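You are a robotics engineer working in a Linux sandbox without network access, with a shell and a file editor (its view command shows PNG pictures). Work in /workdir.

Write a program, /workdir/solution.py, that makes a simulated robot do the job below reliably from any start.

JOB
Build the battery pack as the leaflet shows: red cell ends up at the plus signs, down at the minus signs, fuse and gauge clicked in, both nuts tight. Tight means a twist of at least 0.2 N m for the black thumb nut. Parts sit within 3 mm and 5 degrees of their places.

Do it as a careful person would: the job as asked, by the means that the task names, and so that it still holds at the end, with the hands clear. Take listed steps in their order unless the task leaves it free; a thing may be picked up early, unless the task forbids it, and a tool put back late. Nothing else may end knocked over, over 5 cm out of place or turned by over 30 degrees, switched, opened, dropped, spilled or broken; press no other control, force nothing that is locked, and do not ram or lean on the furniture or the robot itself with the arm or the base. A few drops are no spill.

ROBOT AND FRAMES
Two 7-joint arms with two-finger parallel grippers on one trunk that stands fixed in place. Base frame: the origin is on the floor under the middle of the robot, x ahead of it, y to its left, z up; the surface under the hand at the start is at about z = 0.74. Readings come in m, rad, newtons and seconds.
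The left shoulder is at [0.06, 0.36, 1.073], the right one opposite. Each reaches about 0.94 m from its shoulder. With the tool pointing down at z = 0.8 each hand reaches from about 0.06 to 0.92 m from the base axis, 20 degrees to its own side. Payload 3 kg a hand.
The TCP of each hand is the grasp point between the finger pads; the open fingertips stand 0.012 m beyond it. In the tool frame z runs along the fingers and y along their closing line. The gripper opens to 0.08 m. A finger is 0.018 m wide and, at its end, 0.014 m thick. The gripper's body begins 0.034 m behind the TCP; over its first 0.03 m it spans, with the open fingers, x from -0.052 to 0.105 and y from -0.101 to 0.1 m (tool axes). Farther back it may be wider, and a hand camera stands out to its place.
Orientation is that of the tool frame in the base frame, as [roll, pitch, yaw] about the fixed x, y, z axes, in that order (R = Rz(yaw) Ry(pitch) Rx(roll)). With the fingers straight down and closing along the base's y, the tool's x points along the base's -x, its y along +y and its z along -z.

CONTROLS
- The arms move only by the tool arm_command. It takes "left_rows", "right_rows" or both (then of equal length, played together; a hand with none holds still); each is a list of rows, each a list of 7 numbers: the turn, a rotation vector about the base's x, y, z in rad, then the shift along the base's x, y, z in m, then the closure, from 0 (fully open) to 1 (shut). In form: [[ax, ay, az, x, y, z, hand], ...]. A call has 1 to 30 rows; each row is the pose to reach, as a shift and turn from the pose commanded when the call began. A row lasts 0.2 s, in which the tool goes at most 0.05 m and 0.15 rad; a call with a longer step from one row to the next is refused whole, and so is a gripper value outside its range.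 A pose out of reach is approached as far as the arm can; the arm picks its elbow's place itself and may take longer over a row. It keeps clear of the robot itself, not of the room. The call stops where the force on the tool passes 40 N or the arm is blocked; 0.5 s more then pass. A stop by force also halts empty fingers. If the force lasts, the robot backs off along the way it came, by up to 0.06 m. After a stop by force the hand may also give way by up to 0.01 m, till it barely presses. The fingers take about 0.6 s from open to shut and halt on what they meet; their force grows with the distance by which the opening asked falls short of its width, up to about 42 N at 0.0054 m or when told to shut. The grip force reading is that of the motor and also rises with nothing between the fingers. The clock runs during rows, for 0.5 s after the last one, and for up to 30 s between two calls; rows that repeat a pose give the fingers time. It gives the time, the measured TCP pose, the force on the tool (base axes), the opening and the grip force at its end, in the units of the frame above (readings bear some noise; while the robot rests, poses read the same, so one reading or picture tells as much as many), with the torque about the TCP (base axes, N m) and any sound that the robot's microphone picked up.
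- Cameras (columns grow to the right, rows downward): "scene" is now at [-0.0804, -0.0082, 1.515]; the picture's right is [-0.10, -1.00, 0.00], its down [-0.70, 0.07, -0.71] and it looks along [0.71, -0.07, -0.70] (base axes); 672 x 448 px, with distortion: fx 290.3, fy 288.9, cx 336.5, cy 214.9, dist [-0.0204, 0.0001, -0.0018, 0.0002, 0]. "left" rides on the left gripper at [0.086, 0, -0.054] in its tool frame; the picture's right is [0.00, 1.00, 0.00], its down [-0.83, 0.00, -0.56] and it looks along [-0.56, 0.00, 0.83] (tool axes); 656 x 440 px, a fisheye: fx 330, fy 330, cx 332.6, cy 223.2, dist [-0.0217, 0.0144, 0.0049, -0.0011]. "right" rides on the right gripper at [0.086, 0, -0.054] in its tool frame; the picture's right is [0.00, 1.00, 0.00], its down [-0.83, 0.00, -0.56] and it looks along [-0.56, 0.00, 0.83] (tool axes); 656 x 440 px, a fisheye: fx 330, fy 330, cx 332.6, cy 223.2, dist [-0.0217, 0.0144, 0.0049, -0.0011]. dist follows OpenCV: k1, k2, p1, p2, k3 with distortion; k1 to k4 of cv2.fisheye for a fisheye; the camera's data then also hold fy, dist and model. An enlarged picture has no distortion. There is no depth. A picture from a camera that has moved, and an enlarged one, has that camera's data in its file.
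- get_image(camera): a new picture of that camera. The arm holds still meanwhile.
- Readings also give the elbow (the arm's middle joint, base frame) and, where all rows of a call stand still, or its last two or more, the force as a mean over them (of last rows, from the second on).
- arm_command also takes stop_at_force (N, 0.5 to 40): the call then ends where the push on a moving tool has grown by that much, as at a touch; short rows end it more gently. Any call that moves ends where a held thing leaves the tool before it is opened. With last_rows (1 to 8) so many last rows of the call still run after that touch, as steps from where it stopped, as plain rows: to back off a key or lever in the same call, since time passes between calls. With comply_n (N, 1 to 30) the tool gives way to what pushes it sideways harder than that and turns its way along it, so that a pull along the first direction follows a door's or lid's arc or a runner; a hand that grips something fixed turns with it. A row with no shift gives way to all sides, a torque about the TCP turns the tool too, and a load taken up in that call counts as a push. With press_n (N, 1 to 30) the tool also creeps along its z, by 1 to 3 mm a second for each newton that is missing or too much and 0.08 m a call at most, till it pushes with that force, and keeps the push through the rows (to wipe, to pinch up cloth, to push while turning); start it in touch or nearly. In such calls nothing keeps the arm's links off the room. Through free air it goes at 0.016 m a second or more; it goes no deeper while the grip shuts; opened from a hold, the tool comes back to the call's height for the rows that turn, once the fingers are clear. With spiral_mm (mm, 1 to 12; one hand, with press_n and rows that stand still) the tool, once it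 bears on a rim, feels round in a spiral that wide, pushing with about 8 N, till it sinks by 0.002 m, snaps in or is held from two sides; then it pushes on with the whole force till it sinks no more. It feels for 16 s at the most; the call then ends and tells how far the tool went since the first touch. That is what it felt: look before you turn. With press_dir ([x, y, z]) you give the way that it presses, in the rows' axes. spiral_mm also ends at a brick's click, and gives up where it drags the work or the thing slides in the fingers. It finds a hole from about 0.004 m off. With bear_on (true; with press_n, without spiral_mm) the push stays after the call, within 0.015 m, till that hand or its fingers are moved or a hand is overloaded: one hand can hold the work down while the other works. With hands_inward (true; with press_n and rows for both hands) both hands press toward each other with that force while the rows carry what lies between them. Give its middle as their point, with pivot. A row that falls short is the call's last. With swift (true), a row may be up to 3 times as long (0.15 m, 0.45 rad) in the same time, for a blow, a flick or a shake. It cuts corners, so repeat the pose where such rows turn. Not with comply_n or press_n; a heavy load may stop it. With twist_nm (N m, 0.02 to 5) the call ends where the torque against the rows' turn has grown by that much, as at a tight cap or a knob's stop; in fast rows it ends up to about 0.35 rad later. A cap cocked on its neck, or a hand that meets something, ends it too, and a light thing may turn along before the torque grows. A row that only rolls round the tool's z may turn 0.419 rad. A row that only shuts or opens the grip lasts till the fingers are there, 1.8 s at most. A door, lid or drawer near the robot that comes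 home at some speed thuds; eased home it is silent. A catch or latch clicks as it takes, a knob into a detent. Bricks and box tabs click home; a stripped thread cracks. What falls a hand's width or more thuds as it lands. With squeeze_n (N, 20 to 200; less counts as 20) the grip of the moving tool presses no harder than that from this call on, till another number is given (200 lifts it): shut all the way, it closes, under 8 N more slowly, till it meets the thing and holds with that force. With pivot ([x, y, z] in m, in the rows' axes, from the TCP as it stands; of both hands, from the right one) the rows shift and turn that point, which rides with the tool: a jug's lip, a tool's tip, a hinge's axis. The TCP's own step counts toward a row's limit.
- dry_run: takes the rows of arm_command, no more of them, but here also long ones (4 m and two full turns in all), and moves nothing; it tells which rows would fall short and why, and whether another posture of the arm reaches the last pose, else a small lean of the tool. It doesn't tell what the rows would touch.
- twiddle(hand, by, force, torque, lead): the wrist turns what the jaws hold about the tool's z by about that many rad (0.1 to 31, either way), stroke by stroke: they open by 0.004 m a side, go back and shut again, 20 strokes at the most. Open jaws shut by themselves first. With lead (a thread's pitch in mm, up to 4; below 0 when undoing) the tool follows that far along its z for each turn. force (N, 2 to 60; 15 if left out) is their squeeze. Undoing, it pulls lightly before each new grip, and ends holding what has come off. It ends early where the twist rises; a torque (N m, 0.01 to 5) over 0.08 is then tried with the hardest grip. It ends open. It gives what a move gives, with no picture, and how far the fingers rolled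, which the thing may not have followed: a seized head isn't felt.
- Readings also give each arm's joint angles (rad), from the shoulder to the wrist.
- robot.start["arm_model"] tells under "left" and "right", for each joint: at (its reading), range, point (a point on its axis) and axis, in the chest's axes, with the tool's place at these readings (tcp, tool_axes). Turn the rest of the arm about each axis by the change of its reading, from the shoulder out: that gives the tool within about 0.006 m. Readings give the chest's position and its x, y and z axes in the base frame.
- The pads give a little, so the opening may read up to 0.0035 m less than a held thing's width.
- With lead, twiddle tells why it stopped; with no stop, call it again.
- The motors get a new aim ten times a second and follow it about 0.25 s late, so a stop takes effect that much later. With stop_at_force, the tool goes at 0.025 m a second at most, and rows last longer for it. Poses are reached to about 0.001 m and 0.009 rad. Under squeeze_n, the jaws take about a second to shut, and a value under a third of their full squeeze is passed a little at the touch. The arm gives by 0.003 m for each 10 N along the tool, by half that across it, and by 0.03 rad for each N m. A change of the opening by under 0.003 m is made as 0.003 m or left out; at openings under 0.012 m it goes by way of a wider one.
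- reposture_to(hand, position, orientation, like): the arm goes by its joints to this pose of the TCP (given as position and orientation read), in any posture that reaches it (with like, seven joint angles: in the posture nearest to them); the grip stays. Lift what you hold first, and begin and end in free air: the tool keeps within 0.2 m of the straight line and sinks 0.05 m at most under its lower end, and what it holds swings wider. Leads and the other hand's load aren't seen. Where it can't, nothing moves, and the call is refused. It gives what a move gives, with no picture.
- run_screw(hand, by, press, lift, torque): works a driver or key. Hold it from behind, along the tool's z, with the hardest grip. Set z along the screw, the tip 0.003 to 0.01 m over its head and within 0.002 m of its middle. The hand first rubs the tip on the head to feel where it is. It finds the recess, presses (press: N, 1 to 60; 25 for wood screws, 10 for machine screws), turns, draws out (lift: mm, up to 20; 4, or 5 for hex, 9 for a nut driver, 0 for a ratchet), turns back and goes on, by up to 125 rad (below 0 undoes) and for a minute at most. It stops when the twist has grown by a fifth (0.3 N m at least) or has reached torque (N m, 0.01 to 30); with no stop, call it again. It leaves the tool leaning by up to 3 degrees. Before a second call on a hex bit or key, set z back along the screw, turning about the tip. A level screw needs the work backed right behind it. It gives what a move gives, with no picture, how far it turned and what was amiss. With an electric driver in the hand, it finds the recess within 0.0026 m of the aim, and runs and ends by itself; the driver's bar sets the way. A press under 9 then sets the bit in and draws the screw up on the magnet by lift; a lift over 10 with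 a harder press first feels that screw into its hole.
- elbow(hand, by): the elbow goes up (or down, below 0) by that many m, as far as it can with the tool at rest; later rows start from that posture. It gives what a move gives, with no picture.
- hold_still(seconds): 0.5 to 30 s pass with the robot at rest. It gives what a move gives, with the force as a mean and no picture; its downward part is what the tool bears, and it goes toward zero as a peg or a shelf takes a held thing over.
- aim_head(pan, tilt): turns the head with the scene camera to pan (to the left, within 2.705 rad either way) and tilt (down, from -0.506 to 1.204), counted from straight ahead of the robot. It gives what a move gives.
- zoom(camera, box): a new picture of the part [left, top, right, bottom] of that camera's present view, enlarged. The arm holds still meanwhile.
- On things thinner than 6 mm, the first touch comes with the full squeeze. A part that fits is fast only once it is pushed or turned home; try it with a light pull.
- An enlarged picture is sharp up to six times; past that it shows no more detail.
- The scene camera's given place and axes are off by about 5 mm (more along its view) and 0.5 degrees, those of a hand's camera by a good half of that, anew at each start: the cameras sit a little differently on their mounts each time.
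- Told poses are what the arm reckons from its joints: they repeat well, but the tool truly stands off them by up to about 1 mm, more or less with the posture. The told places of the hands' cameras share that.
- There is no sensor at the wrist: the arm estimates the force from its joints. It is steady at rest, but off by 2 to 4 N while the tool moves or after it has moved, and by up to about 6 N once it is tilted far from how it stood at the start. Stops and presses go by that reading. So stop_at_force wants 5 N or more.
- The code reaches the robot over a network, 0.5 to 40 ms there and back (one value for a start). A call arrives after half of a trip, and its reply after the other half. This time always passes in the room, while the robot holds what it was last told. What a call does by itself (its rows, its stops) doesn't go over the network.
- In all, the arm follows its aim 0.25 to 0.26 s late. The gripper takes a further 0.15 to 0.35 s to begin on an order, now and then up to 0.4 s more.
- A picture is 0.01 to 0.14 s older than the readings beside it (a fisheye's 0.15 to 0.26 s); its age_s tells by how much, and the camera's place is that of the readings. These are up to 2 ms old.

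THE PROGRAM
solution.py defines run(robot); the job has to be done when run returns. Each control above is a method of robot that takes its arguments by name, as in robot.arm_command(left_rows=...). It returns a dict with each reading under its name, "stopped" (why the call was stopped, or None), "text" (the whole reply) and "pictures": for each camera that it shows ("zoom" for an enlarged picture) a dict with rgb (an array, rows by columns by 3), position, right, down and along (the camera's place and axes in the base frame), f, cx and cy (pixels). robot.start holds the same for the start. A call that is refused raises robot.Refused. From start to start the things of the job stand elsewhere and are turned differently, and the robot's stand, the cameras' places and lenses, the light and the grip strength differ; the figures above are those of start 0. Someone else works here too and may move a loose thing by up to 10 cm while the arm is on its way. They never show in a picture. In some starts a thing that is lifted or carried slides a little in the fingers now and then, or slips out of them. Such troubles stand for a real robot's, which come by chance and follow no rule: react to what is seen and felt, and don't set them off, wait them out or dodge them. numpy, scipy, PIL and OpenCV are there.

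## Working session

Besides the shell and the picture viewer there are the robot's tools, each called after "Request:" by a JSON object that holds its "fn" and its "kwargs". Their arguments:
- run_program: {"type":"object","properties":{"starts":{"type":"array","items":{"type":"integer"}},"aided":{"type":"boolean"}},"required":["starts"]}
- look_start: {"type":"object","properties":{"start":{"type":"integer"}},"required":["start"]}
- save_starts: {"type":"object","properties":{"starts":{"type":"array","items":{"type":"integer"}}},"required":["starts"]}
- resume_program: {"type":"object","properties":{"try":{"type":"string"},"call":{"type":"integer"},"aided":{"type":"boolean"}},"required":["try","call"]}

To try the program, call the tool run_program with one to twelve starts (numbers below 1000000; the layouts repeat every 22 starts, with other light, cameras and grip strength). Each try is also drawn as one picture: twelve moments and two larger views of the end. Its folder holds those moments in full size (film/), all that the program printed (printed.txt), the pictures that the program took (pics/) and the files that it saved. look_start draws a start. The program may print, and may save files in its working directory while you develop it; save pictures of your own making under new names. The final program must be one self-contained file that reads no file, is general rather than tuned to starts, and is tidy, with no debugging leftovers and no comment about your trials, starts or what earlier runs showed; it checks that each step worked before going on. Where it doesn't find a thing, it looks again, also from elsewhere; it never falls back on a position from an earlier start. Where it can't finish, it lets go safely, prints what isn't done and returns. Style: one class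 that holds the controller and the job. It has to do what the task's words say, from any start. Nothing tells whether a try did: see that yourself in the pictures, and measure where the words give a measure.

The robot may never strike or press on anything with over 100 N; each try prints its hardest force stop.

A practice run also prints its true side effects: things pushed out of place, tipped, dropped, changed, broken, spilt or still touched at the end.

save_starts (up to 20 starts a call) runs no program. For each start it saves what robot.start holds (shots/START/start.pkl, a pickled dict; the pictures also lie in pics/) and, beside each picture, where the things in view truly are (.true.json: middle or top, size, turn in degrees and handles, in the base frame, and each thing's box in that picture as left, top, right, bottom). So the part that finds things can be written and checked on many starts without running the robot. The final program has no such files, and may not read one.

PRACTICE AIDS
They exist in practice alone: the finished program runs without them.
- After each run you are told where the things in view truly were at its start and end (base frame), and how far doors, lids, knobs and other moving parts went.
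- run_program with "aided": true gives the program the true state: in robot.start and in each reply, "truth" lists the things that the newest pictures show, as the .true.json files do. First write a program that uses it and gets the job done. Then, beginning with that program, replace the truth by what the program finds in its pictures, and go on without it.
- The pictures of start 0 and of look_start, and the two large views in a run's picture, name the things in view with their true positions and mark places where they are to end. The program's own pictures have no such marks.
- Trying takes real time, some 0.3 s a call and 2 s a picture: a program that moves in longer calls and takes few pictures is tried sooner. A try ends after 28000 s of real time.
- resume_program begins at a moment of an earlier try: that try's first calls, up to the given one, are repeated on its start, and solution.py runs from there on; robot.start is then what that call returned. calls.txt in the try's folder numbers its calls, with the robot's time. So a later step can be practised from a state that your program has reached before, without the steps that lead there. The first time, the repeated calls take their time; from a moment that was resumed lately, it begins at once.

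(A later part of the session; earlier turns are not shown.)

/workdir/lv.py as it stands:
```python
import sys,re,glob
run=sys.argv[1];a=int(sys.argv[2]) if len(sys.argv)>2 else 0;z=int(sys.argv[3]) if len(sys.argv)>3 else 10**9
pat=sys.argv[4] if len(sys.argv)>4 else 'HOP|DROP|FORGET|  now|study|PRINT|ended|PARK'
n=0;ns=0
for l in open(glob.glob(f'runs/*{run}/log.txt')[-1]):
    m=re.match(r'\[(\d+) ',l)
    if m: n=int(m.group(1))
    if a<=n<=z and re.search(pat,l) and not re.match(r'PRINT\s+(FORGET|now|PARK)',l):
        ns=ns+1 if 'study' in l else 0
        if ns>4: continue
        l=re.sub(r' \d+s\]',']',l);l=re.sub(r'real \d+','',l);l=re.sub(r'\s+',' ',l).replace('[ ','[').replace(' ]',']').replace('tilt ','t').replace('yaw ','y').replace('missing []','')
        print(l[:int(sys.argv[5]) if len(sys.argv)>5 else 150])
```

Request:
{"fn": "run_program", "kwargs": {"starts": [11,12,13,14,15,16,17,18,19,20,21]}}

```text
start 11: the program ran to its end; ended at 1541 s after 999 calls; force stops 0; side effects: none; picture: runs/052_start11/film.png
truly, at the start (base frame, m): pack cell middle [0.6, 0.425, 0.78], turned 14.0 degrees; pack cell middle [0.65, 0.331, 0.78], turned -90.0 degrees; pack cell middle [0.65, 0.277, 0.78], turned -90.0 degrees; pack cell middle [0.595, 0.158, 0.78], turned 22.0 degrees; pack cell middle [0.712, 0.385, 0.78], turned -90.0 degrees; pack cell middle [0.712, 0.331, 0.78], turned -90.0 degrees; pack cell middle [0.712, 0.277, 0.78], turned -90.0 degrees; pack cell middle [0.712, 0.223, 0.78], turned -90.0 degrees; cell frame middle [0.784, 0.321, 0.758], turned 71.0 degrees; link plate middle [0.885, 0.228, 0.753], turned 3.0 degrees; link plate middle [0.751, 0.175, 0.753], turned -86.0 degrees; protection board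 middle [0.668, -0.192, 0.763], turned -70.0 degrees; pack hood middle [0.806, -0.311, 0.764], turned 7.0 degrees; pack fuse middle [0.888, -0.119, 0.751], turned 144.0 degrees; gauge module middle [0.741, -0.406, 0.746], turned 16.0 degrees; black thumb nut middle [0.768, -0.232, 0.756], turned 76.0 degrees
truly, at the end (base frame, m): pack cell middle [0.764, 0.087, 0.786], turned -121.0 degrees; pack cell middle [0.765, 0.015, 0.786], turned -75.0 degrees; pack cell middle [0.789, 0.015, 0.786], turned -146.0 degrees; pack cell middle [0.788, 0.039, 0.786], turned 9.0 degrees; pack cell middle [0.764, 0.062, 0.786], turned -120.0 degrees; pack cell middle [0.764, 0.039, 0.786], turned -120.0 degrees; pack cell middle [0.788, 0.087, 0.786], turned -168.0 degrees; pack cell middle [0.788, 0.063, 0.786], turned -89.0 degrees; cell frame middle [0.776, 0.051, 0.818], turned 90.0 degrees; link plate middle [0.776, 0.075, 0.824], turned 90.0 degrees; link plate middle [0.776, 0.027, 0.824], turned -89.0 degrees; protection board middle [0.776, 0.051, 0.836], turned -89.0 degrees; pack hood middle [0.776, 0.05, 0.842], turned -90.0 degrees; pack fuse middle [0.765, 0.084, 0.842], turned 91.0 degrees; gauge module middle [0.765, 0.017, 0.842], turned -89.0 degrees; black thumb nut middle [0.776, -0.012, 0.866], turned 109.0 degrees
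[107] the cell slipped out of the fingers
[111] FORGET cell [-192.5  -53.2  119.2] tilt 0.3 yaw -4.2
[120]   now cell [-215.   -27.1   19.3] tilt 89.6 yaw 5.7 missing []
[167] the cell is not held as it should be
[168] PARK
[184] FORGET cell [ -20.1 -109.5    9.9] tilt 89.9 yaw 74.6
[194]   now cell [ -26.9 -108.1    9.2] tilt 90.0 yaw 59.2 missing []
[379] the link slipped out of the fingers
[383] FORGET link [-174.8  106.3   76.7] tilt 0.4 yaw 96.1
[390]   now link [-179.6  111.5    0. ] tilt 0.1 yaw 93.6 missing []
[397] the link slipped out of the fingers
[401] FORGET link [-148.4   91.3   89.9] tilt 0.2 yaw 93.3
[403]   now link [-178.3  104.7    0. ] tilt 0.1 yaw 92.2 missing []
[444] no way for the right hand
[444] no way for the right hand
[682] the hood slipped out of the fingers
[686] FORGET hood [326.4  13.6  74.8] tilt 0.1 yaw 92.6
[688]   now hood [346.7  22.9   0.1] tilt 0.1 yaw 94.1 missing []
[995] The pack is built.
[999] real 2554 sim 1540 calls 999 room (0.038, 491) offset [ 0.4 -0.5  0.4]

start 12: the program ran to its end; ended at 628 s after 359 calls; force stops 0; side effects: pressed on wallx- with the arm or base; picture: runs/052_start12/film.png
truly, at the start (base frame, m): pack cell middle [0.511, 0.357, 0.78], turned -113.0 degrees; pack cell middle [0.55, 0.281, 0.78], turned -90.0 degrees; pack cell middle [0.55, 0.227, 0.78], turned -90.0 degrees; pack cell middle [0.587, 0.136, 0.78], turned 131.0 degrees; pack cell middle [0.612, 0.335, 0.78], turned -90.0 degrees; pack cell middle [0.612, 0.281, 0.78], turned -90.0 degrees; pack cell middle [0.612, 0.227, 0.78], turned -90.0 degrees; pack cell middle [0.612, 0.173, 0.78], turned -90.0 degrees; cell frame middle [0.686, 0.262, 0.758], turned 103.0 degrees; link plate middle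 [0.543, 0.075, 0.753], turned -99.0 degrees; link plate middle [0.553, -0.056, 0.753], turned -123.0 degrees; protection board middle [0.555, -0.235, 0.763], turned -90.0 degrees; pack hood middle [0.773, -0.32, 0.764], turned 109.0 degrees; pack fuse middle [0.711, -0.16, 0.751], turned 125.0 degrees; gauge module middle [0.674, -0.242, 0.754], turned -152.0 degrees; black thumb nut middle [0.621, -0.303, 0.756], turned -69.0 degrees
truly, at the end (base frame, m): pack cell middle [0.663, -0.011, 0.786], turned -143.0 degrees; pack cell middle [0.663, -0.036, 0.786], turned -59.0 degrees; pack cell middle [0.663, 0.012, 0.786], turned -105.0 degrees; pack cell middle [0.687, -0.011, 0.786], turned 119.0 degrees; pack cell middle [0.687, -0.036, 0.786], turned -121.0 degrees; pack cell middle [0.663, 0.036, 0.786], turned 165.0 degrees; pack cell middle [0.687, 0.036, 0.786], turned -135.0 degrees; pack cell middle [0.687, 0.012, 0.786], turned -105.0 degrees; cell frame middle [0.675, 0.0, 0.818], turned 90.0 degrees; link plate middle [0.675, -0.024, 0.824], turned 180.0 degrees; link plate middle [0.676, 0.024, 0.824], turned -90.0 degrees; protection board middle [0.675, 0.0, 0.836], turned -90.0 degrees; pack hood middle [0.773, -0.32, 0.764], turned 109.0 degrees; pack fuse middle [0.711, -0.16, 0.751], turned 125.0 degrees; gauge module middle [0.674, -0.242, 0.754], turned -152.0 degrees; black thumb nut middle [0.621, -0.303, 0.756], turned -69.0 degrees
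 2 (right hand): the arm was blocked (forearm on something outside); the commanded pose is now the measured one
[327] the right hand was stopped on its way: stopped in row 1 (right hand): the arm was blocked (forearm on something outside); the commanded pose is now the measured one
[329] the right hand was stopped on its way: stopped in row 2 (right hand): the arm was blocked; the commanded pose is now the measured one
[331] the right hand was stopped on its way: stopped in row 2 (right hand): the arm was blocked (forearm on something outside); the commanded pose is now the measured one
[333] the right hand was stopped on its way: stopped in row 1 (right hand): the arm was blocked (forearm on something outside); the commanded pose is now the measured one
[335] the right hand was stopped on its way: stopped in row 1 (right hand): the arm was blocked (forearm on something outside); the commanded pose is now the measured one
[337] the right hand was stopped on its way: stopped in row 2 (right hand): the arm was blocked (forearm on something outside); the commanded pose is now the measured one
[339] the right hand was stopped on its way: stopped in row 2 (right hand): the arm was blocked (forearm on something outside); the commanded pose is now the measured one
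[343] the right hand was stopped on its way: stopped in row 2 (right hand): the arm was blocked (forearm on something outside); the commanded pose is now the measured one
[349] the right hand was stopped on its way: stopped in row 2 (right hand): the arm was blocked (forearm on something outside); the commanded pose is now the measured one
[353] the right hand was stopped on its way: stopped in row 2 (right hand): the arm was blocked (forearm on something outside); the commanded pose is now the measured one
[355] the right hand was stopped on its way: stopped in row 1 (right hand): the arm was blocked (forearm on something outside); the commanded pose is now the measured one
[357] the right hand was stopped on its way: stopped in row 1 (right hand): the arm was blocked (forearm on something outside); the commanded pose is now the measured one
[357] Stopped: too many tries at the fuse. Not done: fuse, gauge, hood, thumb nuts.
[359] The right hand could not be cleared: the right hand was stopped on its way: stopped in row 1 (right hand): the arm was blocked (forearm on something outside); the commanded pose is now the measured one.
[359] real 863 sim 627 calls 359 room (0.141, 98) offset [-0.1  0.2 -0.1]

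start 13: the program ran to its end; ended at 1303 s after 835 calls; force stops 0; side effects: none; picture: runs/052_start13/film.png
truly, at the start (base frame, m): pack cell middle [0.606, 0.268, 0.78], turned 99.0 degrees; pack cell middle [0.6, 0.181, 0.78], turned -90.0 degrees; pack cell middle [0.6, 0.127, 0.78], turned -90.0 degrees; pack cell middle [0.564, 0.038, 0.78], turned -140.0 degrees; pack cell middle [0.662, 0.235, 0.78], turned -90.0 degrees; pack cell middle [0.687, 0.163, 0.78], turned 42.0 degrees; pack cell middle [0.662, 0.127, 0.78], turned -90.0 degrees; pack cell middle [0.662, 0.073, 0.78], turned -90.0 degrees; cell frame middle [0.772, 0.086, 0.758], turned 15.0 degrees; link plate middle [0.604, -0.023, 0.753], turned 55.0 degrees; link plate middle [0.806, -0.104, 0.753], turned 37.0 degrees; protection board middle [0.605, -0.335, 0.763], turned -90.0 degrees; pack hood middle [0.802, -0.327, 0.764], turned -90.0 degrees; pack fuse middle [0.66, -0.23, 0.751], turned 20.0 degrees; gauge module middle [0.708, -0.414, 0.754], turned -149.0 degrees; black thumb nut middle [0.658, -0.39, 0.756], turned -79.0 degrees
truly, at the end (base frame, m): pack cell middle [0.738, -0.063, 0.786], turned 159.0 degrees; pack cell middle [0.738, -0.087, 0.786], turned -120.0 degrees; pack cell middle [0.714, -0.088, 0.786], turned -105.0 degrees; pack cell middle [0.714, -0.111, 0.786], turned -170.0 degrees; pack cell middle [0.714, -0.135, 0.786], turned -121.0 degrees; pack cell middle [0.714, -0.063, 0.786], turned -62.0 degrees; pack cell middle [0.738, -0.112, 0.786], turned -122.0 degrees; pack cell middle [0.738, -0.136, 0.786], turned -121.0 degrees; cell frame middle [0.726, -0.099, 0.818], turned -90.0 degrees; link plate middle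 [0.726, -0.075, 0.824], turned -180.0 degrees; link plate middle [0.726, -0.123, 0.824], turned -1.0 degrees; protection board middle [0.726, -0.099, 0.836], turned -90.0 degrees; pack hood middle [0.726, -0.099, 0.842], turned -90.0 degrees; pack fuse middle [0.716, -0.065, 0.842], turned 90.0 degrees; gauge module middle [0.715, -0.133, 0.842], turned -90.0 degrees; black thumb nut middle [0.726, -0.161, 0.866], turned -63.0 degrees
[278] FORGET link [ 120.4 -151.     0. ] tilt 0.0 yaw 150.0
[285]   now link [  33.  -126.1    0. ] tilt 0.0 yaw 145.8 missing []
[698] the nut slipped out of the fingers
[702] FORGET nut [231.3  48.4 108.8] tilt 0.2 yaw 115.3
[706]   now nut [284.5  59.2   0. ] tilt 0.0 yaw 108.9 missing []
[831] The pack is built.
[835] real 2285 sim 1302 calls 835 room (0.045, 94) offset [ 0.6 -0.1  0.2]

start 14: the program ran to its end; ended at 1318 s after 824 calls; force stops 0; side effects: none; picture: runs/052_start14/film.png
truly, at the start (base frame, m): pack cell middle [0.546, 0.422, 0.78], turned -98.0 degrees; pack cell middle [0.6, 0.331, 0.78], turned -90.0 degrees; pack cell middle [0.6, 0.277, 0.78], turned -90.0 degrees; pack cell middle [0.576, 0.211, 0.78], turned 32.0 degrees; pack cell middle [0.662, 0.385, 0.78], turned -90.0 degrees; pack cell middle [0.662, 0.331, 0.78], turned -90.0 degrees; pack cell middle [0.662, 0.277, 0.78], turned -90.0 degrees; pack cell middle [0.662, 0.223, 0.78], turned -90.0 degrees; cell frame middle [0.756, 0.257, 0.758], turned 41.0 degrees; link plate middle [0.602, -0.017, 0.753], turned -66.0 degrees; link plate middle [0.811, 0.073, 0.753], turned 10.0 degrees; protection board middle [0.555, -0.202, 0.759], turned 121.0 degrees; pack hood middle [0.81, -0.27, 0.764], turned 125.0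 degrees; pack fuse middle [0.853, -0.1, 0.751], turned 159.0 degrees; gauge module middle [0.611, -0.329, 0.754], turned -140.0 degrees; black thumb nut middle [0.688, -0.246, 0.756], turned -90.0 degrees
truly, at the end (base frame, m): pack cell middle [0.714, 0.086, 0.786], turned 127.0 degrees; pack cell middle [0.738, 0.062, 0.786], turned -120.0 degrees; pack cell middle [0.714, 0.014, 0.786], turned -60.0 degrees; pack cell middle [0.713, 0.038, 0.786], turned 17.0 degrees; pack cell middle [0.714, 0.062, 0.786], turned -120.0 degrees; pack cell middle [0.738, 0.038, 0.786], turned -120.0 degrees; pack cell middle [0.738, 0.086, 0.786], turned -150.0 degrees; pack cell middle [0.738, 0.014, 0.786], turned -105.0 degrees; cell frame middle [0.726, 0.05, 0.818], turned 90.0 degrees; link plate middle [0.726, 0.074, 0.824], turned 0.0 degrees; link plate middle [0.726, 0.026, 0.824], turned 90.0 degrees; protection board middle [0.726, 0.05, 0.836], turned -90.0 degrees; pack hood middle [0.726, 0.05, 0.842], turned -90.0 degrees; pack fuse middle [0.716, 0.084, 0.842], turned 90.0 degrees; gauge module middle [0.715, 0.016, 0.842], turned -90.0 degrees; black thumb nut middle [0.726, 0.112, 0.866], turned -35.0 degrees
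[820] The pack is built.
[824] real 2304 sim 1317 calls 824 room (0.033, 100) offset [-0.6 -0.7  0. ]

start 15: the program ran to its end; ended at 1386 s after 889 calls; force stops 0; side effects: none; picture: runs/052_start15/film.png
truly, at the start (base frame, m): pack cell middle [0.565, 0.381, 0.78], turned -75.0 degrees; pack cell middle [0.6, 0.331, 0.78], turned -90.0 degrees; pack cell middle [0.6, 0.277, 0.78], turned -90.0 degrees; pack cell middle [0.562, 0.199, 0.78], turned 109.0 degrees; pack cell middle [0.662, 0.385, 0.78], turned -90.0 degrees; pack cell middle [0.662, 0.331, 0.78], turned -90.0 degrees; pack cell middle [0.697, 0.263, 0.78], turned 47.0 degrees; pack cell middle [0.662, 0.223, 0.78], turned -90.0 degrees; cell frame middle [0.8, 0.247, 0.758], turned 89.0 degrees; link plate middle [0.657, 0.153, 0.753], turned 92.0 degrees; link plate middle [0.608, -0.065, 0.753], turned -88.0 degrees; protection board middle [0.591, -0.22, 0.763], turned -70.0 degrees; pack hood middle [0.828, -0.234, 0.764], turned 178.0 degrees; pack fuse middle [0.8, -0.151, 0.751], turned -63.0 degrees; gauge module middle [0.598, -0.316, 0.754], turned 9.0 degrees; black thumb nut middle [0.688, -0.246, 0.756], turned -90.0 degrees
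truly, at the end (base frame, m): pack cell middle [0.737, 0.039, 0.786], turned -105.0 degrees; pack cell middle [0.736, 0.062, 0.786], turned -119.0 degrees; pack cell middle [0.713, 0.015, 0.786], turned -126.0 degrees; pack cell middle [0.713, 0.039, 0.786], turned 95.0 degrees; pack cell middle [0.713, 0.063, 0.786], turned -120.0 degrees; pack cell middle [0.737, 0.087, 0.786], turned -150.0 degrees; pack cell middle [0.713, 0.087, 0.786], turned 73.0 degrees; pack cell middle [0.737, 0.015, 0.786], turned -104.0 degrees; cell frame middle [0.725, 0.051, 0.818], turned 90.0 degrees; link plate middle [0.725, 0.075, 0.824], turned 179.0 degrees; link plate middle [0.725, 0.027, 0.824], turned -91.0 degrees; protection board middle [0.725, 0.051, 0.836], turned -90.0 degrees; pack hood middle [0.725, 0.051, 0.842], turned -90.0 degrees; pack fuse middle [0.715, 0.086, 0.842], turned 90.0 degrees; gauge module middle [0.714, 0.017, 0.842], turned -90.0 degrees; black thumb nut middle [0.725, -0.011, 0.866], turned -74.0 degrees
[148] the cell slipped out of the fingers
[152] FORGET cell [-76.1 -16.1 159.1] tilt 2.1 yaw 9.7
[167]   now cell [-114.2    6.5    9.2] tilt 90.0 yaw -177.1 missing []
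[287] the cell slipped out of the fingers
[291] FORGET cell [-152.5  -93.2  109.5] tilt 0.2 yaw 8.7
[301]   now cell [-186.1  -79.8   31.3] tilt 68.2 yaw -90.5 missing []
[885] The pack is built.
[889] real 2378 sim 1385 calls 889 room (0.085, 204) offset [-1.6  1.1 -0. ]

start 16: the program ran to its end; ended at 538 s after 339 calls; force stops 0; side effects: pack fuse is still touched; picture: runs/052_start16/film.png
truly, at the start (base frame, m): pack cell middle [0.53, 0.333, 0.78], turned 77.0 degrees; pack cell middle [0.55, 0.231, 0.78], turned -90.0 degrees; pack cell middle [0.55, 0.177, 0.78], turned -90.0 degrees; pack cell middle [0.508, 0.119, 0.78], turned 43.0 degrees; pack cell middle [0.612, 0.285, 0.78], turned -90.0 degrees; pack cell middle [0.612, 0.231, 0.78], turned -90.0 degrees; pack cell middle [0.588, 0.166, 0.78], turned 108.0 degrees; pack cell middle [0.612, 0.123, 0.78], turned -90.0 degrees; cell frame middle [0.722, 0.159, 0.758], turned -54.0 degrees; link plate middle [0.552, 0.045, 0.753], turned 127.0 degrees; link plate middle [0.58, -0.126, 0.753], turned -134.0 degrees; protection board middle [0.528, -0.304, 0.762], turned -89.0 degrees; pack hood middle [0.762, -0.338, 0.764], turned -163.0 degrees; pack fuse middle [0.668, -0.222, 0.751], turned 163.0 degrees; gauge module middle [0.553, -0.441, 0.752], turned 127.0 degrees; black thumb nut middle [0.602, -0.32, 0.756], turned 114.0 degrees
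truly, at the end (base frame, m): pack cell middle [0.687, -0.014, 0.786], turned 17.0 degrees; pack cell middle [0.687, -0.038, 0.786], turned -105.0 degrees; pack cell middle [0.664, -0.038, 0.786], turned -104.0 degrees; pack cell middle [0.663, -0.062, 0.786], turned 32.0 degrees; pack cell middle [0.663, -0.086, 0.786], turned -60.0 degrees; pack cell middle [0.687, -0.062, 0.786], turned -105.0 degrees; pack cell middle [0.663, -0.014, 0.786], turned 93.0 degrees; pack cell middle [0.687, -0.086, 0.786], turned -90.0 degrees; cell frame middle [0.676, -0.05, 0.818], turned -90.0 degrees; link plate middle [0.676, -0.074, 0.824], turned 90.0 degrees; link plate middle [0.676, -0.026, 0.824], turned -90.0 degrees; protection board middle [0.675, -0.051, 0.836], turned -90.0 degrees; pack hood middle [0.762, -0.338, 0.764], turned -163.0 degrees; pack fuse middle [0.668, -0.221, 0.752], turned 160.0 degrees; gauge module middle [0.553, -0.441, 0.752], turned 127.0 degrees; black thumb nut middle [0.602, -0.32, 0.756], turned 114.0 degrees
[335] no way for the right hand
[336] PARK
[337] Stopped: no way for the right hand. Not done: fuse, gauge, hood, thumb nuts.
[338] PARK
[339] The right hand could not be cleared: no way for the right hand.
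[339] real 828 sim 538 calls 339 room (0.077, 333) offset [-2.   0.6 -0.3]

start 17: the program ran to its end; ended at 1354 s after 860 calls; force stops 0; side effects: none; picture: runs/052_start17/film.png
truly, at the start (base frame, m): pack cell middle [0.599, 0.375, 0.78], turned 33.0 degrees; pack cell middle [0.65, 0.331, 0.78], turned -90.0 degrees; pack cell middle [0.65, 0.277, 0.78], turned -90.0 degrees; pack cell middle [0.669, 0.155, 0.78], turned 56.0 degrees; pack cell middle [0.712, 0.385, 0.78], turned -90.0 degrees; pack cell middle [0.712, 0.331, 0.78], turned -90.0 degrees; pack cell middle [0.712, 0.277, 0.78], turned -90.0 degrees; pack cell middle [0.712, 0.223, 0.78], turned -90.0 degrees; cell frame middle [0.819, 0.334, 0.758], turned 21.0 degrees; link plate middle [0.598, 0.01, 0.753], turned -97.0 degrees; link plate middle [0.69, 0.001, 0.753], turned -30.0 degrees; protection board middle [0.617, -0.195, 0.76], turned 145.0 degrees; pack hood middle [0.873, -0.238, 0.764], turned 159.0 degrees; pack fuse middle [0.817, -0.08, 0.751], turned -111.0 degrees; gauge module middle [0.67, -0.291, 0.754], turned -136.0 degrees; black thumb nut middle [0.738, -0.246, 0.756], turned -90.0 degrees
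truly, at the end (base frame, m): pack cell middle [0.764, 0.039, 0.786], turned 11.0 degrees; pack cell middle [0.788, 0.063, 0.786], turned -105.0 degrees; pack cell middle [0.788, 0.014, 0.786], turned -150.0 degrees; pack cell middle [0.788, 0.087, 0.786], turned -4.0 degrees; pack cell middle [0.764, 0.062, 0.786], turned -121.0 degrees; pack cell middle [0.764, 0.086, 0.786], turned 165.0 degrees; pack cell middle [0.788, 0.039, 0.786], turned -121.0 degrees; pack cell middle [0.764, 0.014, 0.786], turned -59.0 degrees; cell frame middle [0.776, 0.05, 0.818], turned -90.0 degrees; link plate middle [0.776, 0.074, 0.824], turned -90.0 degrees; link plate middle [0.776, 0.026, 0.824], turned 180.0 degrees; protection board middle [0.776, 0.051, 0.836], turned -90.0 degrees; pack hood middle [0.776, 0.051, 0.842], turned -90.0 degrees; pack fuse middle [0.766, 0.085, 0.842], turned 90.0 degrees; gauge module middle [0.765, 0.017, 0.842], turned -90.0 degrees; black thumb nut middle [0.776, 0.113, 0.866], turned 178.0 degrees
[856] The pack is built.
[860] real 2348 sim 1354 calls 860 room (0.012, 117) offset [-0.6 -0.   0.1]

start 18: the program ran to its end; ended at 1499 s after 953 calls; force stops 0; side effects: none; picture: runs/052_start18/film.png
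truly, at the start (base frame, m): pack cell middle [0.607, 0.31, 0.78], turned 102.0 degrees; pack cell middle [0.65, 0.231, 0.78], turned -90.0 degrees; pack cell middle [0.65, 0.177, 0.78], turned -90.0 degrees; pack cell middle [0.676, 0.059, 0.78], turned 65.0 degrees; pack cell middle [0.712, 0.285, 0.78], turned -90.0 degrees; pack cell middle [0.712, 0.231, 0.78], turned -90.0 degrees; pack cell middle [0.788, 0.213, 0.78], turned 12.0 degrees; pack cell middle [0.712, 0.123, 0.78], turned -90.0 degrees; cell frame middle [0.858, 0.212, 0.758], turned -98.0 degrees; link plate middle [0.613, -0.167, 0.753], turned 8.0 degrees; link plate middle [0.856, 0.015, 0.753], turned -137.0 degrees; protection board middle [0.636, -0.344, 0.762], turned -161.0 degrees; pack hood middle [0.828, -0.285, 0.764], turned -90.0 degrees; pack fuse middle [0.77, -0.185, 0.751], turned -38.0 degrees; gauge module middle [0.77, -0.497, 0.746], turned 147.0 degrees; black thumb nut middle [0.743, -0.354, 0.756], turned 46.0 degrees
truly, at the end (base frame, m): pack cell middle [0.787, -0.014, 0.786], turned -93.0 degrees; pack cell middle [0.764, -0.085, 0.786], turned -120.0 degrees; pack cell middle [0.764, -0.038, 0.786], turned -105.0 degrees; pack cell middle [0.764, -0.062, 0.786], turned 51.0 degrees; pack cell middle [0.788, -0.086, 0.786], turned -150.0 degrees; pack cell middle [0.764, -0.014, 0.786], turned 150.0 degrees; pack cell middle [0.788, -0.061, 0.786], turned -17.0 degrees; pack cell middle [0.788, -0.038, 0.786], turned -105.0 degrees; cell frame middle [0.776, -0.049, 0.818], turned -90.0 degrees; link plate middle [0.776, -0.026, 0.824], turned 90.0 degrees; link plate middle [0.776, -0.073, 0.824], turned -90.0 degrees; protection board middle [0.776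, -0.049, 0.836], turned -90.0 degrees; pack hood middle [0.776, -0.049, 0.842], turned -90.0 degrees; pack fuse middle [0.766, -0.015, 0.842], turned 90.0 degrees; gauge module middle [0.765, -0.083, 0.842], turned -90.0 degrees; black thumb nut middle [0.776, -0.112, 0.866], turned 69.0 degrees
[949] The pack is built.
[953] real 2398 sim 1498 calls 953 room (0.044, 611) offset [ 0.7 -1.3 -0.1]

start 19: the program ran to its end; ended at 1706 s after 1086 calls; force stops 0; side effects: none; picture: runs/052_start19/film.png
truly, at the start (base frame, m): pack cell middle [0.625, 0.19, 0.772], turned 113.0 degrees; pack cell middle [0.7, 0.181, 0.78], turned -90.0 degrees; pack cell middle [0.7, 0.127, 0.78], turned -90.0 degrees; pack cell middle [0.664, 0.025, 0.78], turned -145.0 degrees; pack cell middle [0.762, 0.235, 0.78], turned -90.0 degrees; pack cell middle [0.762, 0.181, 0.78], turned -90.0 degrees; pack cell middle [0.762, 0.127, 0.78], turned -90.0 degrees; pack cell middle [0.762, 0.073, 0.78], turned -90.0 degrees; cell frame middle [0.86, 0.198, 0.758], turned -19.0 degrees; link plate middle [0.797, -0.214, 0.753], turned 96.0 degrees; link plate middle [0.681, -0.048, 0.753], turned -39.0 degrees; protection board middle [0.705, -0.335, 0.763], turned -90.0 degrees; pack hood middle [0.932, -0.391, 0.764], turned 160.0 degrees; pack fuse middle [0.906, -0.284, 0.751], turned -145.0 degrees; gauge module middle [0.729, -0.502, 0.75], turned 35.0 degrees; black thumb nut middle [0.741, -0.436, 0.756], turned 75.0 degrees
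truly, at the end (base frame, m): pack cell middle [0.814, -0.111, 0.786], turned 128.0 degrees; pack cell middle [0.837, -0.135, 0.786], turned -15.0 degrees; pack cell middle [0.814, -0.087, 0.786], turned -91.0 degrees; pack cell middle [0.813, -0.063, 0.786], turned -123.0 degrees; pack cell middle [0.814, -0.135, 0.786], turned 150.0 degrees; pack cell middle [0.838, -0.063, 0.786], turned -60.0 degrees; pack cell middle [0.838, -0.111, 0.786], turned -165.0 degrees; pack cell middle [0.837, -0.087, 0.786], turned -89.0 degrees; cell frame middle [0.826, -0.099, 0.818], turned -90.0 degrees; link plate middle [0.826, -0.074, 0.824], turned 90.0 degrees; link plate middle [0.826, -0.123, 0.824], turned -1.0 degrees; protection board middle [0.826, -0.099, 0.836], turned -90.0 degrees; pack hood middle [0.826, -0.099, 0.842], turned -90.0 degrees; pack fuse middle [0.816, -0.066, 0.842], turned 90.0 degrees; gauge module middle [0.815, -0.134, 0.843], turned -90.0 degrees; black thumb nut middle [0.825, -0.037, 0.866], turned 107.0 degrees
[360] the cell slipped out of the fingers
[364] FORGET cell [-137.2  -74.6  111.1] tilt 4.6 yaw -34.1
[381]   now cell [-121.7 -114.3    9.2] tilt 90.0 yaw 106.4 missing []
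[697] FORGET gauge [ -92.3 -124.8   16.8] tilt 82.8 yaw 120.1
[707]   now gauge [ -94.3 -125.2    6.5] tilt 89.9 yaw 119.5 missing []
[1082] The pack is built.
[1086] real 2679 sim 1706 calls 1086 room (0.059, 743) offset [1.  1.8 0.3]

start 20: the program ran to its end; ended at 1301 s after 834 calls; force stops 0; side effects: none; picture: runs/052_start20/film.png
truly, at the start (base frame, m): pack cell middle [0.6, 0.335, 0.78], turned -90.0 degrees; pack cell middle [0.6, 0.281, 0.78], turned -90.0 degrees; pack cell middle [0.6, 0.227, 0.78], turned -90.0 degrees; pack cell middle [0.6, 0.173, 0.78], turned -90.0 degrees; pack cell middle [0.662, 0.335, 0.78], turned -90.0 degrees; pack cell middle [0.688, 0.286, 0.78], turned -164.0 degrees; pack cell middle [0.662, 0.227, 0.78], turned -90.0 degrees; pack cell middle [0.662, 0.173, 0.78], turned -90.0 degrees; cell frame middle [0.801, 0.3, 0.758], turned 3.0 degrees; link plate middle [0.839, 0.117, 0.753], turned -1.0 degrees; link plate middle [0.621, 0.013, 0.753], turned -116.0 degrees; protection board middle [0.587, -0.359, 0.755], turned -126.0 degrees; pack hood middle [0.778, -0.235, 0.764], turned -90.0 degrees; pack fuse middle [0.615, -0.212, 0.751], turned -77.0 degrees; gauge module middle [0.778, -0.342, 0.754], turned 85.0 degrees; black thumb nut middle [0.847, -0.279, 0.756], turned 69.0 degrees
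truly, at the end (base frame, m): pack cell middle [0.737, -0.011, 0.786], turned -121.0 degrees; pack cell middle [0.713, -0.035, 0.786], turned -60.0 degrees; pack cell middle [0.737, -0.035, 0.786], turned -105.0 degrees; pack cell middle [0.714, 0.037, 0.786], turned -75.0 degrees; pack cell middle [0.737, 0.013, 0.786], turned -120.0 degrees; pack cell middle [0.738, 0.037, 0.786], turned 136.0 degrees; pack cell middle [0.714, -0.011, 0.786], turned -105.0 degrees; pack cell middle [0.713, 0.013, 0.786], turned -105.0 degrees; cell frame middle [0.726, 0.001, 0.818], turned -90.0 degrees; link plate middle [0.726, 0.024, 0.824], turned 90.0 degrees; link plate middle [0.725, -0.024, 0.824], turned 179.0 degrees; protection board middle [0.726, 0.001, 0.836], turned -90.0 degrees; pack hood middle [0.725, 0.001, 0.842], turned -90.0 degrees; pack fuse middle [0.716, 0.035, 0.842], turned 90.0 degrees; gauge module middle [0.715, -0.032, 0.842], turned -90.0 degrees; black thumb nut middle [0.725, 0.063, 0.866], turned 117.0 degrees
[830] The pack is built.
[834] real 2376 sim 1301 calls 834 room (0.038, 269) offset [0.7 0.7 0.2]

start 21: the program ran to its end; ended at 1406 s after 903 calls; force stops 2, the hardest at 40 N; side effects: none; picture: runs/052_start21/film.png
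truly, at the start (base frame, m): pack cell middle [0.577, 0.382, 0.78], turned 140.0 degrees; pack cell middle [0.55, 0.331, 0.78], turned -90.0 degrees; pack cell middle [0.55, 0.277, 0.78], turned -90.0 degrees; pack cell middle [0.516, 0.214, 0.78], turned 65.0 degrees; pack cell middle [0.612, 0.385, 0.78], turned -90.0 degrees; pack cell middle [0.692, 0.33, 0.78], turned 75.0 degrees; pack cell middle [0.612, 0.277, 0.78], turned -90.0 degrees; pack cell middle [0.612, 0.223, 0.78], turned -90.0 degrees; cell frame middle [0.722, 0.262, 0.758], turned -178.0 degrees; link plate middle [0.576, 0.151, 0.753], turned -14.0 degrees; link plate middle [0.588, -0.07, 0.753], turned 74.0 degrees; protection board middle [0.53, -0.252, 0.762], turned -112.0 degrees; pack hood middle [0.744, -0.288, 0.764], turned -156.0 degrees; pack fuse middle [0.687, -0.129, 0.751], turned 175.0 degrees; gauge module middle [0.638, -0.182, 0.76], turned -90.0 degrees; black thumb nut middle [0.638, -0.246, 0.756], turned -90.0 degrees
truly, at the end (base frame, m): pack cell middle [0.663, 0.086, 0.786], turned 34.0 degrees; pack cell middle [0.687, 0.061, 0.786], turned -121.0 degrees; pack cell middle [0.662, 0.014, 0.786], turned -60.0 degrees; pack cell middle [0.686, 0.037, 0.786], turned 50.0 degrees; pack cell middle [0.663, 0.061, 0.786], turned -120.0 degrees; pack cell middle [0.662, 0.038, 0.786], turned 45.0 degrees; pack cell middle [0.686, 0.085, 0.786], turned -150.0 degrees; pack cell middle [0.686, 0.013, 0.786], turned -105.0 degrees; cell frame middle [0.675, 0.049, 0.818], turned 90.0 degrees; link plate middle [0.675, 0.025, 0.824], turned -90.0 degrees; link plate middle [0.675, 0.073, 0.824], turned 90.0 degrees; protection board middle [0.675, 0.049, 0.836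], turned -90.0 degrees; pack hood middle [0.675, 0.049, 0.842], turned -90.0 degrees; pack fuse middle [0.665, 0.083, 0.842], turned 90.0 degrees; gauge module middle [0.664, 0.015, 0.843], turned -90.0 degrees; black thumb nut middle [0.675, 0.111, 0.866], turned -57.0 degrees
[169] the cell slipped out of the fingers
[173] FORGET cell [-165.1 -160.1  107.1] tilt 0.1 yaw 89.9
[176]   now cell [-164.1 -158.2   32.5] tilt 0.1 yaw 90.0 missing []
[317] the frame slipped out of the fingers
[321] FORGET frame [-209.4   45.7   77. ] tilt 0.2 yaw 91.3
[323]   now frame [-209.3   46.2    0.1] tilt 0.1 yaw 90.5 missing []
[898] The pack is built.
[903] real 2512 sim 1406 calls 903 room (0.054, 461) offset [-0.3 -0.3  0.7]
```

```bash
cd /workdir; python lv.py 052_start12 300 330 | cut -c1-220; echo; python lv.py 052_start16 318 340 | cut -c1-220
```

```text
[309] ended [0.4 -1. 80.1] t0.2 y0.0 built 
[309] HOP fuse right stage cost 12.84 lean 34 34 from [161.6 34.1 2.7] t90.0 y-145.2 
PRINT the right hand was stopped on its way: stopped in row 5 (right hand): the arm was blocked (forearm on something outside); the commanded pose is 
[315] ended [161.6 34.1 2.7] t90.0 y-145.2 
[315] HOP fuse right stage cost 14.84 lean 34 34 from [161.6 34.1 2.7] t90.0 y-145.2 
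PRINT the right hand was stopped on its way: stopped in row 4 (right hand): the arm was blocked (forearm on something outside); the commanded pose is 
[321] ended [161.6 34.1 2.7] t90.0 y-145.2 
[321] HOP fuse right stage cost 16.84 lean 34 34 from [161.6 34.1 2.7] t90.0 y-145.2 
PRINT the right hand was stopped on its way: stopped in row 1 (right hand): the arm was blocked (forearm on something outside); the commanded pose is 
[323] ended [161.6 34.1 2.7] t90.0 y-145.2 
[323] HOP fuse right stage rough cost 10.84 lean 22 22 from [161.6 34.1 2.7] t90.0 y-145.2 
PRINT the right hand was stopped on its way: stopped in row 2 (right hand): the arm was blocked (forearm on something outside); the commanded pose is 
[325] ended [161.6 34.1 2.7] t90.0 y-145.2 
[325] HOP fuse right stage rough cost 11.05 lean 22 22 from [161.6 34.1 2.7] t90.0 y-145.2 
PRINT the right hand was stopped on its way: stopped in row 1 (right hand): the arm was blocked (forearm on something outside); the commanded pose is 
[327] ended [161.6 34.1 2.7] t90.0 y-145.2 
[327] HOP fuse right stage rough cost 11.18 lean 22 22 from [161.6 34.1 2.7] t90.0 y-145.2 
PRINT the right hand was stopped on its way: stopped in row 2 (right hand): the arm was blocked; the commanded pose is now the measured one 
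[329] ended [161.6 34.1 2.7] t90.0 y-145.2 
[329] HOP fuse right stage rough cost 11.37 lean 22 22 from [161.6 34.1 2.7] t90.0 y-145.2 

PRINT no way for the right hand 
[336] PARK 
PRINT Stopped: no way for the right hand. Not done: fuse, gauge, hood, thumb nuts. 
[338] PARK 
PRINT The right hand could not be cleared: no way for the right hand. 
PRINT sim 538 calls 339 room (0.077, 333) offset [-2. 0.6 -0.3] 
```

View /workdir/runs/052_start12/film.png

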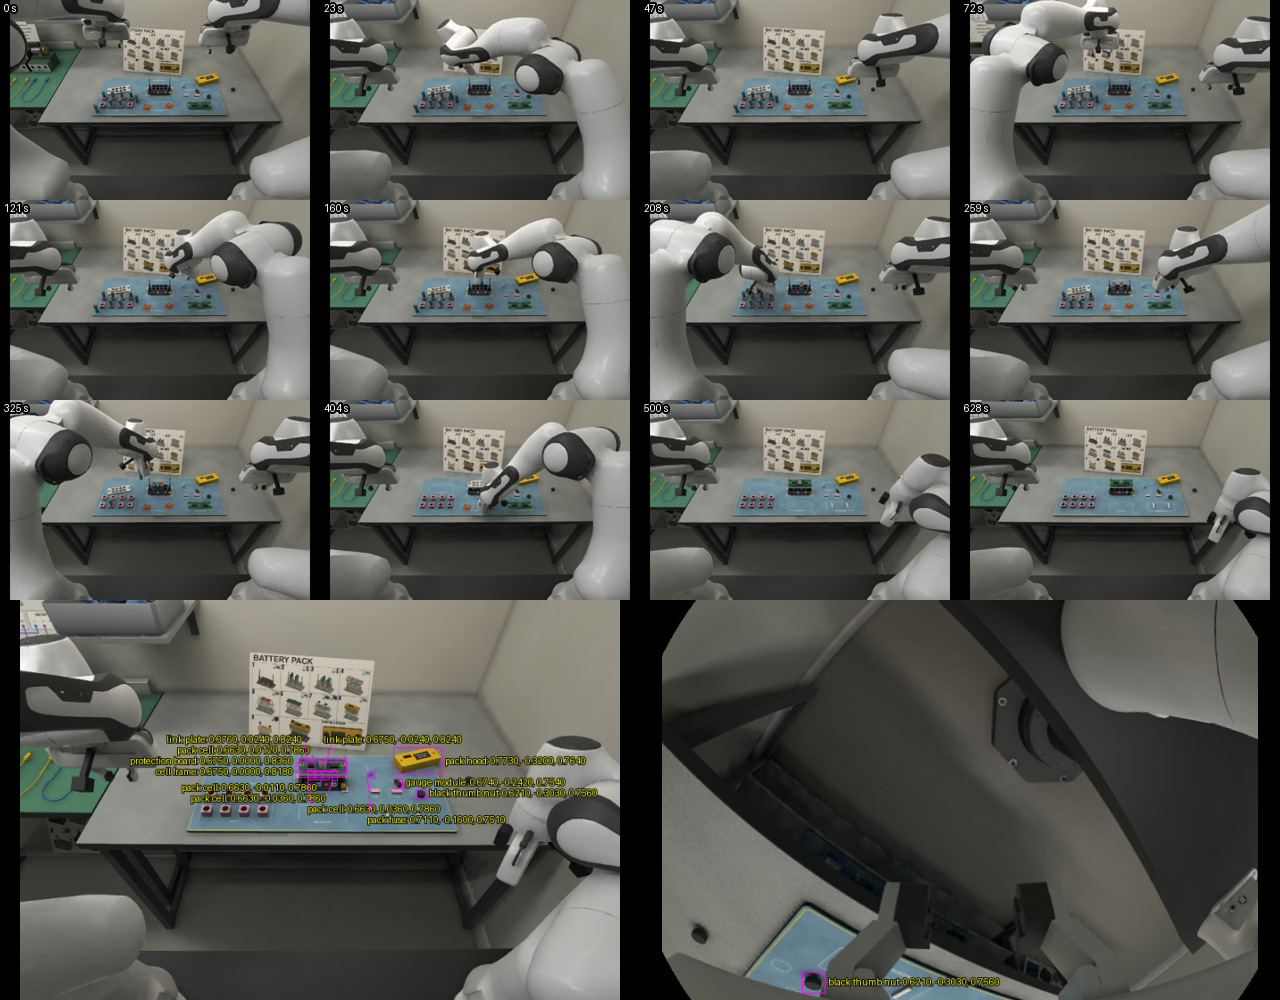

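```bash
cd /workdir && grep -v "fit \|PRINT" runs/052_start12/log.txt | awk -F'[][ ]' '$2>=255 && $2<=322' | cut -c1-230; grep -c "elbow\|reposture" runs/052_start*/log.txt
```

```text
[263 404s]   lower  short -0.49 xy [-0.1  0.1] F [-0.1 -0.9  0.4]
[264 406s]   lower  short 0.41 xy [ 0.1 -0. ] F [ 0.  -0.9  0.3]
[265 407s]   jaws 0.00 -> 17.50
[268 410s]   grip link v 268 best 0.94 n 1 moved [-0.6  0.  -0.3] [ 0.2 -0.1  0.1]
[270 416s]   lower  short 0.17 xy [ 0.5 -0.1] F [-0.3 -1.2 -0.4]
[271 418s]   jaws 26.00 -> 25.70
[273 419s]   locate v 273 0.95 [-24.3   0.5  70.8] tilt 0.1 yaw 179.9 off 0.57
[273 419s]   ended [-24.3   0.5  70.8] tilt 0.1 yaw 179.9 built
[273 419s] STATE 273 
[273 419s] HOP link left goal  cost 0.01 lean 0 0 from [ -75.  -131.8    0. ] tilt 0.0 yaw 171.1 real 731
[282 432s]   lower  short 0.29 xy [ 0.1 -0.2] F [-3.3 -2.9  3.9]
[283 434s]   lower  short -0.21 xy [-0.  0.] F [-1.8 -0.3  2.7]
[284 435s]   jaws 0.00 -> 17.20
[289 440s]   grip link v 289 best 0.88 n 1 moved [0.5 0.1 0.1] [ 0.3  0.1 -0. ]
[291 444s]   lower  short 0.40 xy [-0.3  0.2] F [-1.  -1.3  0.1]
[292 445s]   jaws 26.00 -> 26.10
[294 447s]   locate v 294 0.94 [24.1 -0.3 70.8] tilt 0.0 yaw 89.7 off 0.39
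[294 447s]   ended [24.1 -0.3 70.8] tilt 0.0 yaw 89.7 built
[294 447s] STATE 294 
[294 447s] HOP board left goal  cost 0.00 lean 0 0 from [ 234.5 -120.3    8. ] tilt 0.0 yaw 0.1 real 752
[299 454s]   lower  short -0.01 xy [-0.1 -0. ] F [-1.3 -0.8  2.1]
[300 455s]   lower  short 0.29 xy [ 0.1 -0. ] F [-3.4 -1.4  0.4]
[301 456s]   jaws 0.00 -> 29.30
[304 460s]   grip board v 304 best 0.81 n 1 moved [-0.   0.  -0.4] [ 0.1 -0.  -0.3]
[306 466s]   lower  short 0.54 xy [0.3 0.2] F [-2.5 -2.1  2. ]
[307 467s]   jaws 38.00 -> 38.20
[309 469s]   locate v 309 0.90 [ 0.4 -1.  80.1] tilt 0.2 yaw 0.0 off 1.12
[309 469s]   ended [ 0.4 -1.  80.1] tilt 0.2 yaw 0.0 built
[309 469s] STATE 309 
[309 469s] HOP fuse right stage  cost 12.84 lean 34 34 from [161.6  34.1   2.7] tilt 90.0 yaw -145.2 real 770
[314 478s]   reply: the arm was blocked (forearm on something outside) {}
[315 480s]   reply: the arm was blocked (forearm on something outside) {'hardest press of base, trunk or arm so far': '54 N'}
[315 480s]   ended [161.6  34.1   2.7] tilt 90.0 yaw -145.2 
[315 480s] STATE 315 
[315 480s] HOP fuse right stage  cost 14.84 lean 34 34 from [161.6  34.1   2.7] tilt 90.0 yaw -145.2 real 777
[316 483s]   reply: None {'hardest press of base, trunk or arm so far': '54 N'}
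[317 484s]   reply: None {'hardest press of base, trunk or arm so far': '54 N'}
[317 484s]   elbow right 9.98 [ 0.1 -0.7 -0.3  2.8 -0.2  0.9 -0.4] tool moved 0.30
[318 486s]   reply: None {'hardest press of base, trunk or arm so far': '54 N'}
[319 487s]   reply: None {'hardest press of base, trunk or arm so far': '54 N'}
[320 488s]   reply: the arm was blocked (forearm on something outside) {'hardest press of base, trunk or arm so far': '54 N'}
[321 491s]   reply: the arm was blocked (forearm on something outside) {'hardest press of base, trunk or arm so far': '54 N'}
[321 491s]   ended [161.6  34.1   2.7] tilt 90.0 yaw -145.2 
[321 491s] STATE 321 
[321 491s] HOP fuse right stage  cost 16.84 lean 34 34 from [161.6  34.1   2.7] tilt 90.0 yaw -145.2 real 783
[322 494s]   reply: the arm was blocked (forearm on something outside) {'hardest press of base, trunk or arm so far': '54 N'}
runs/052_start11/log.txt:18
runs/052_start12/log.txt:12
runs/052_start13/log.txt:24
runs/052_start14/log.txt:13
runs/052_start15/log.txt:18
runs/052_start16/log.txt:9
runs/052_start17/log.txt:22
runs/052_start18/log.txt:18
runs/052_start19/log.txt:18
runs/052_start20/log.txt:21
runs/052_start21/log.txt:21
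```

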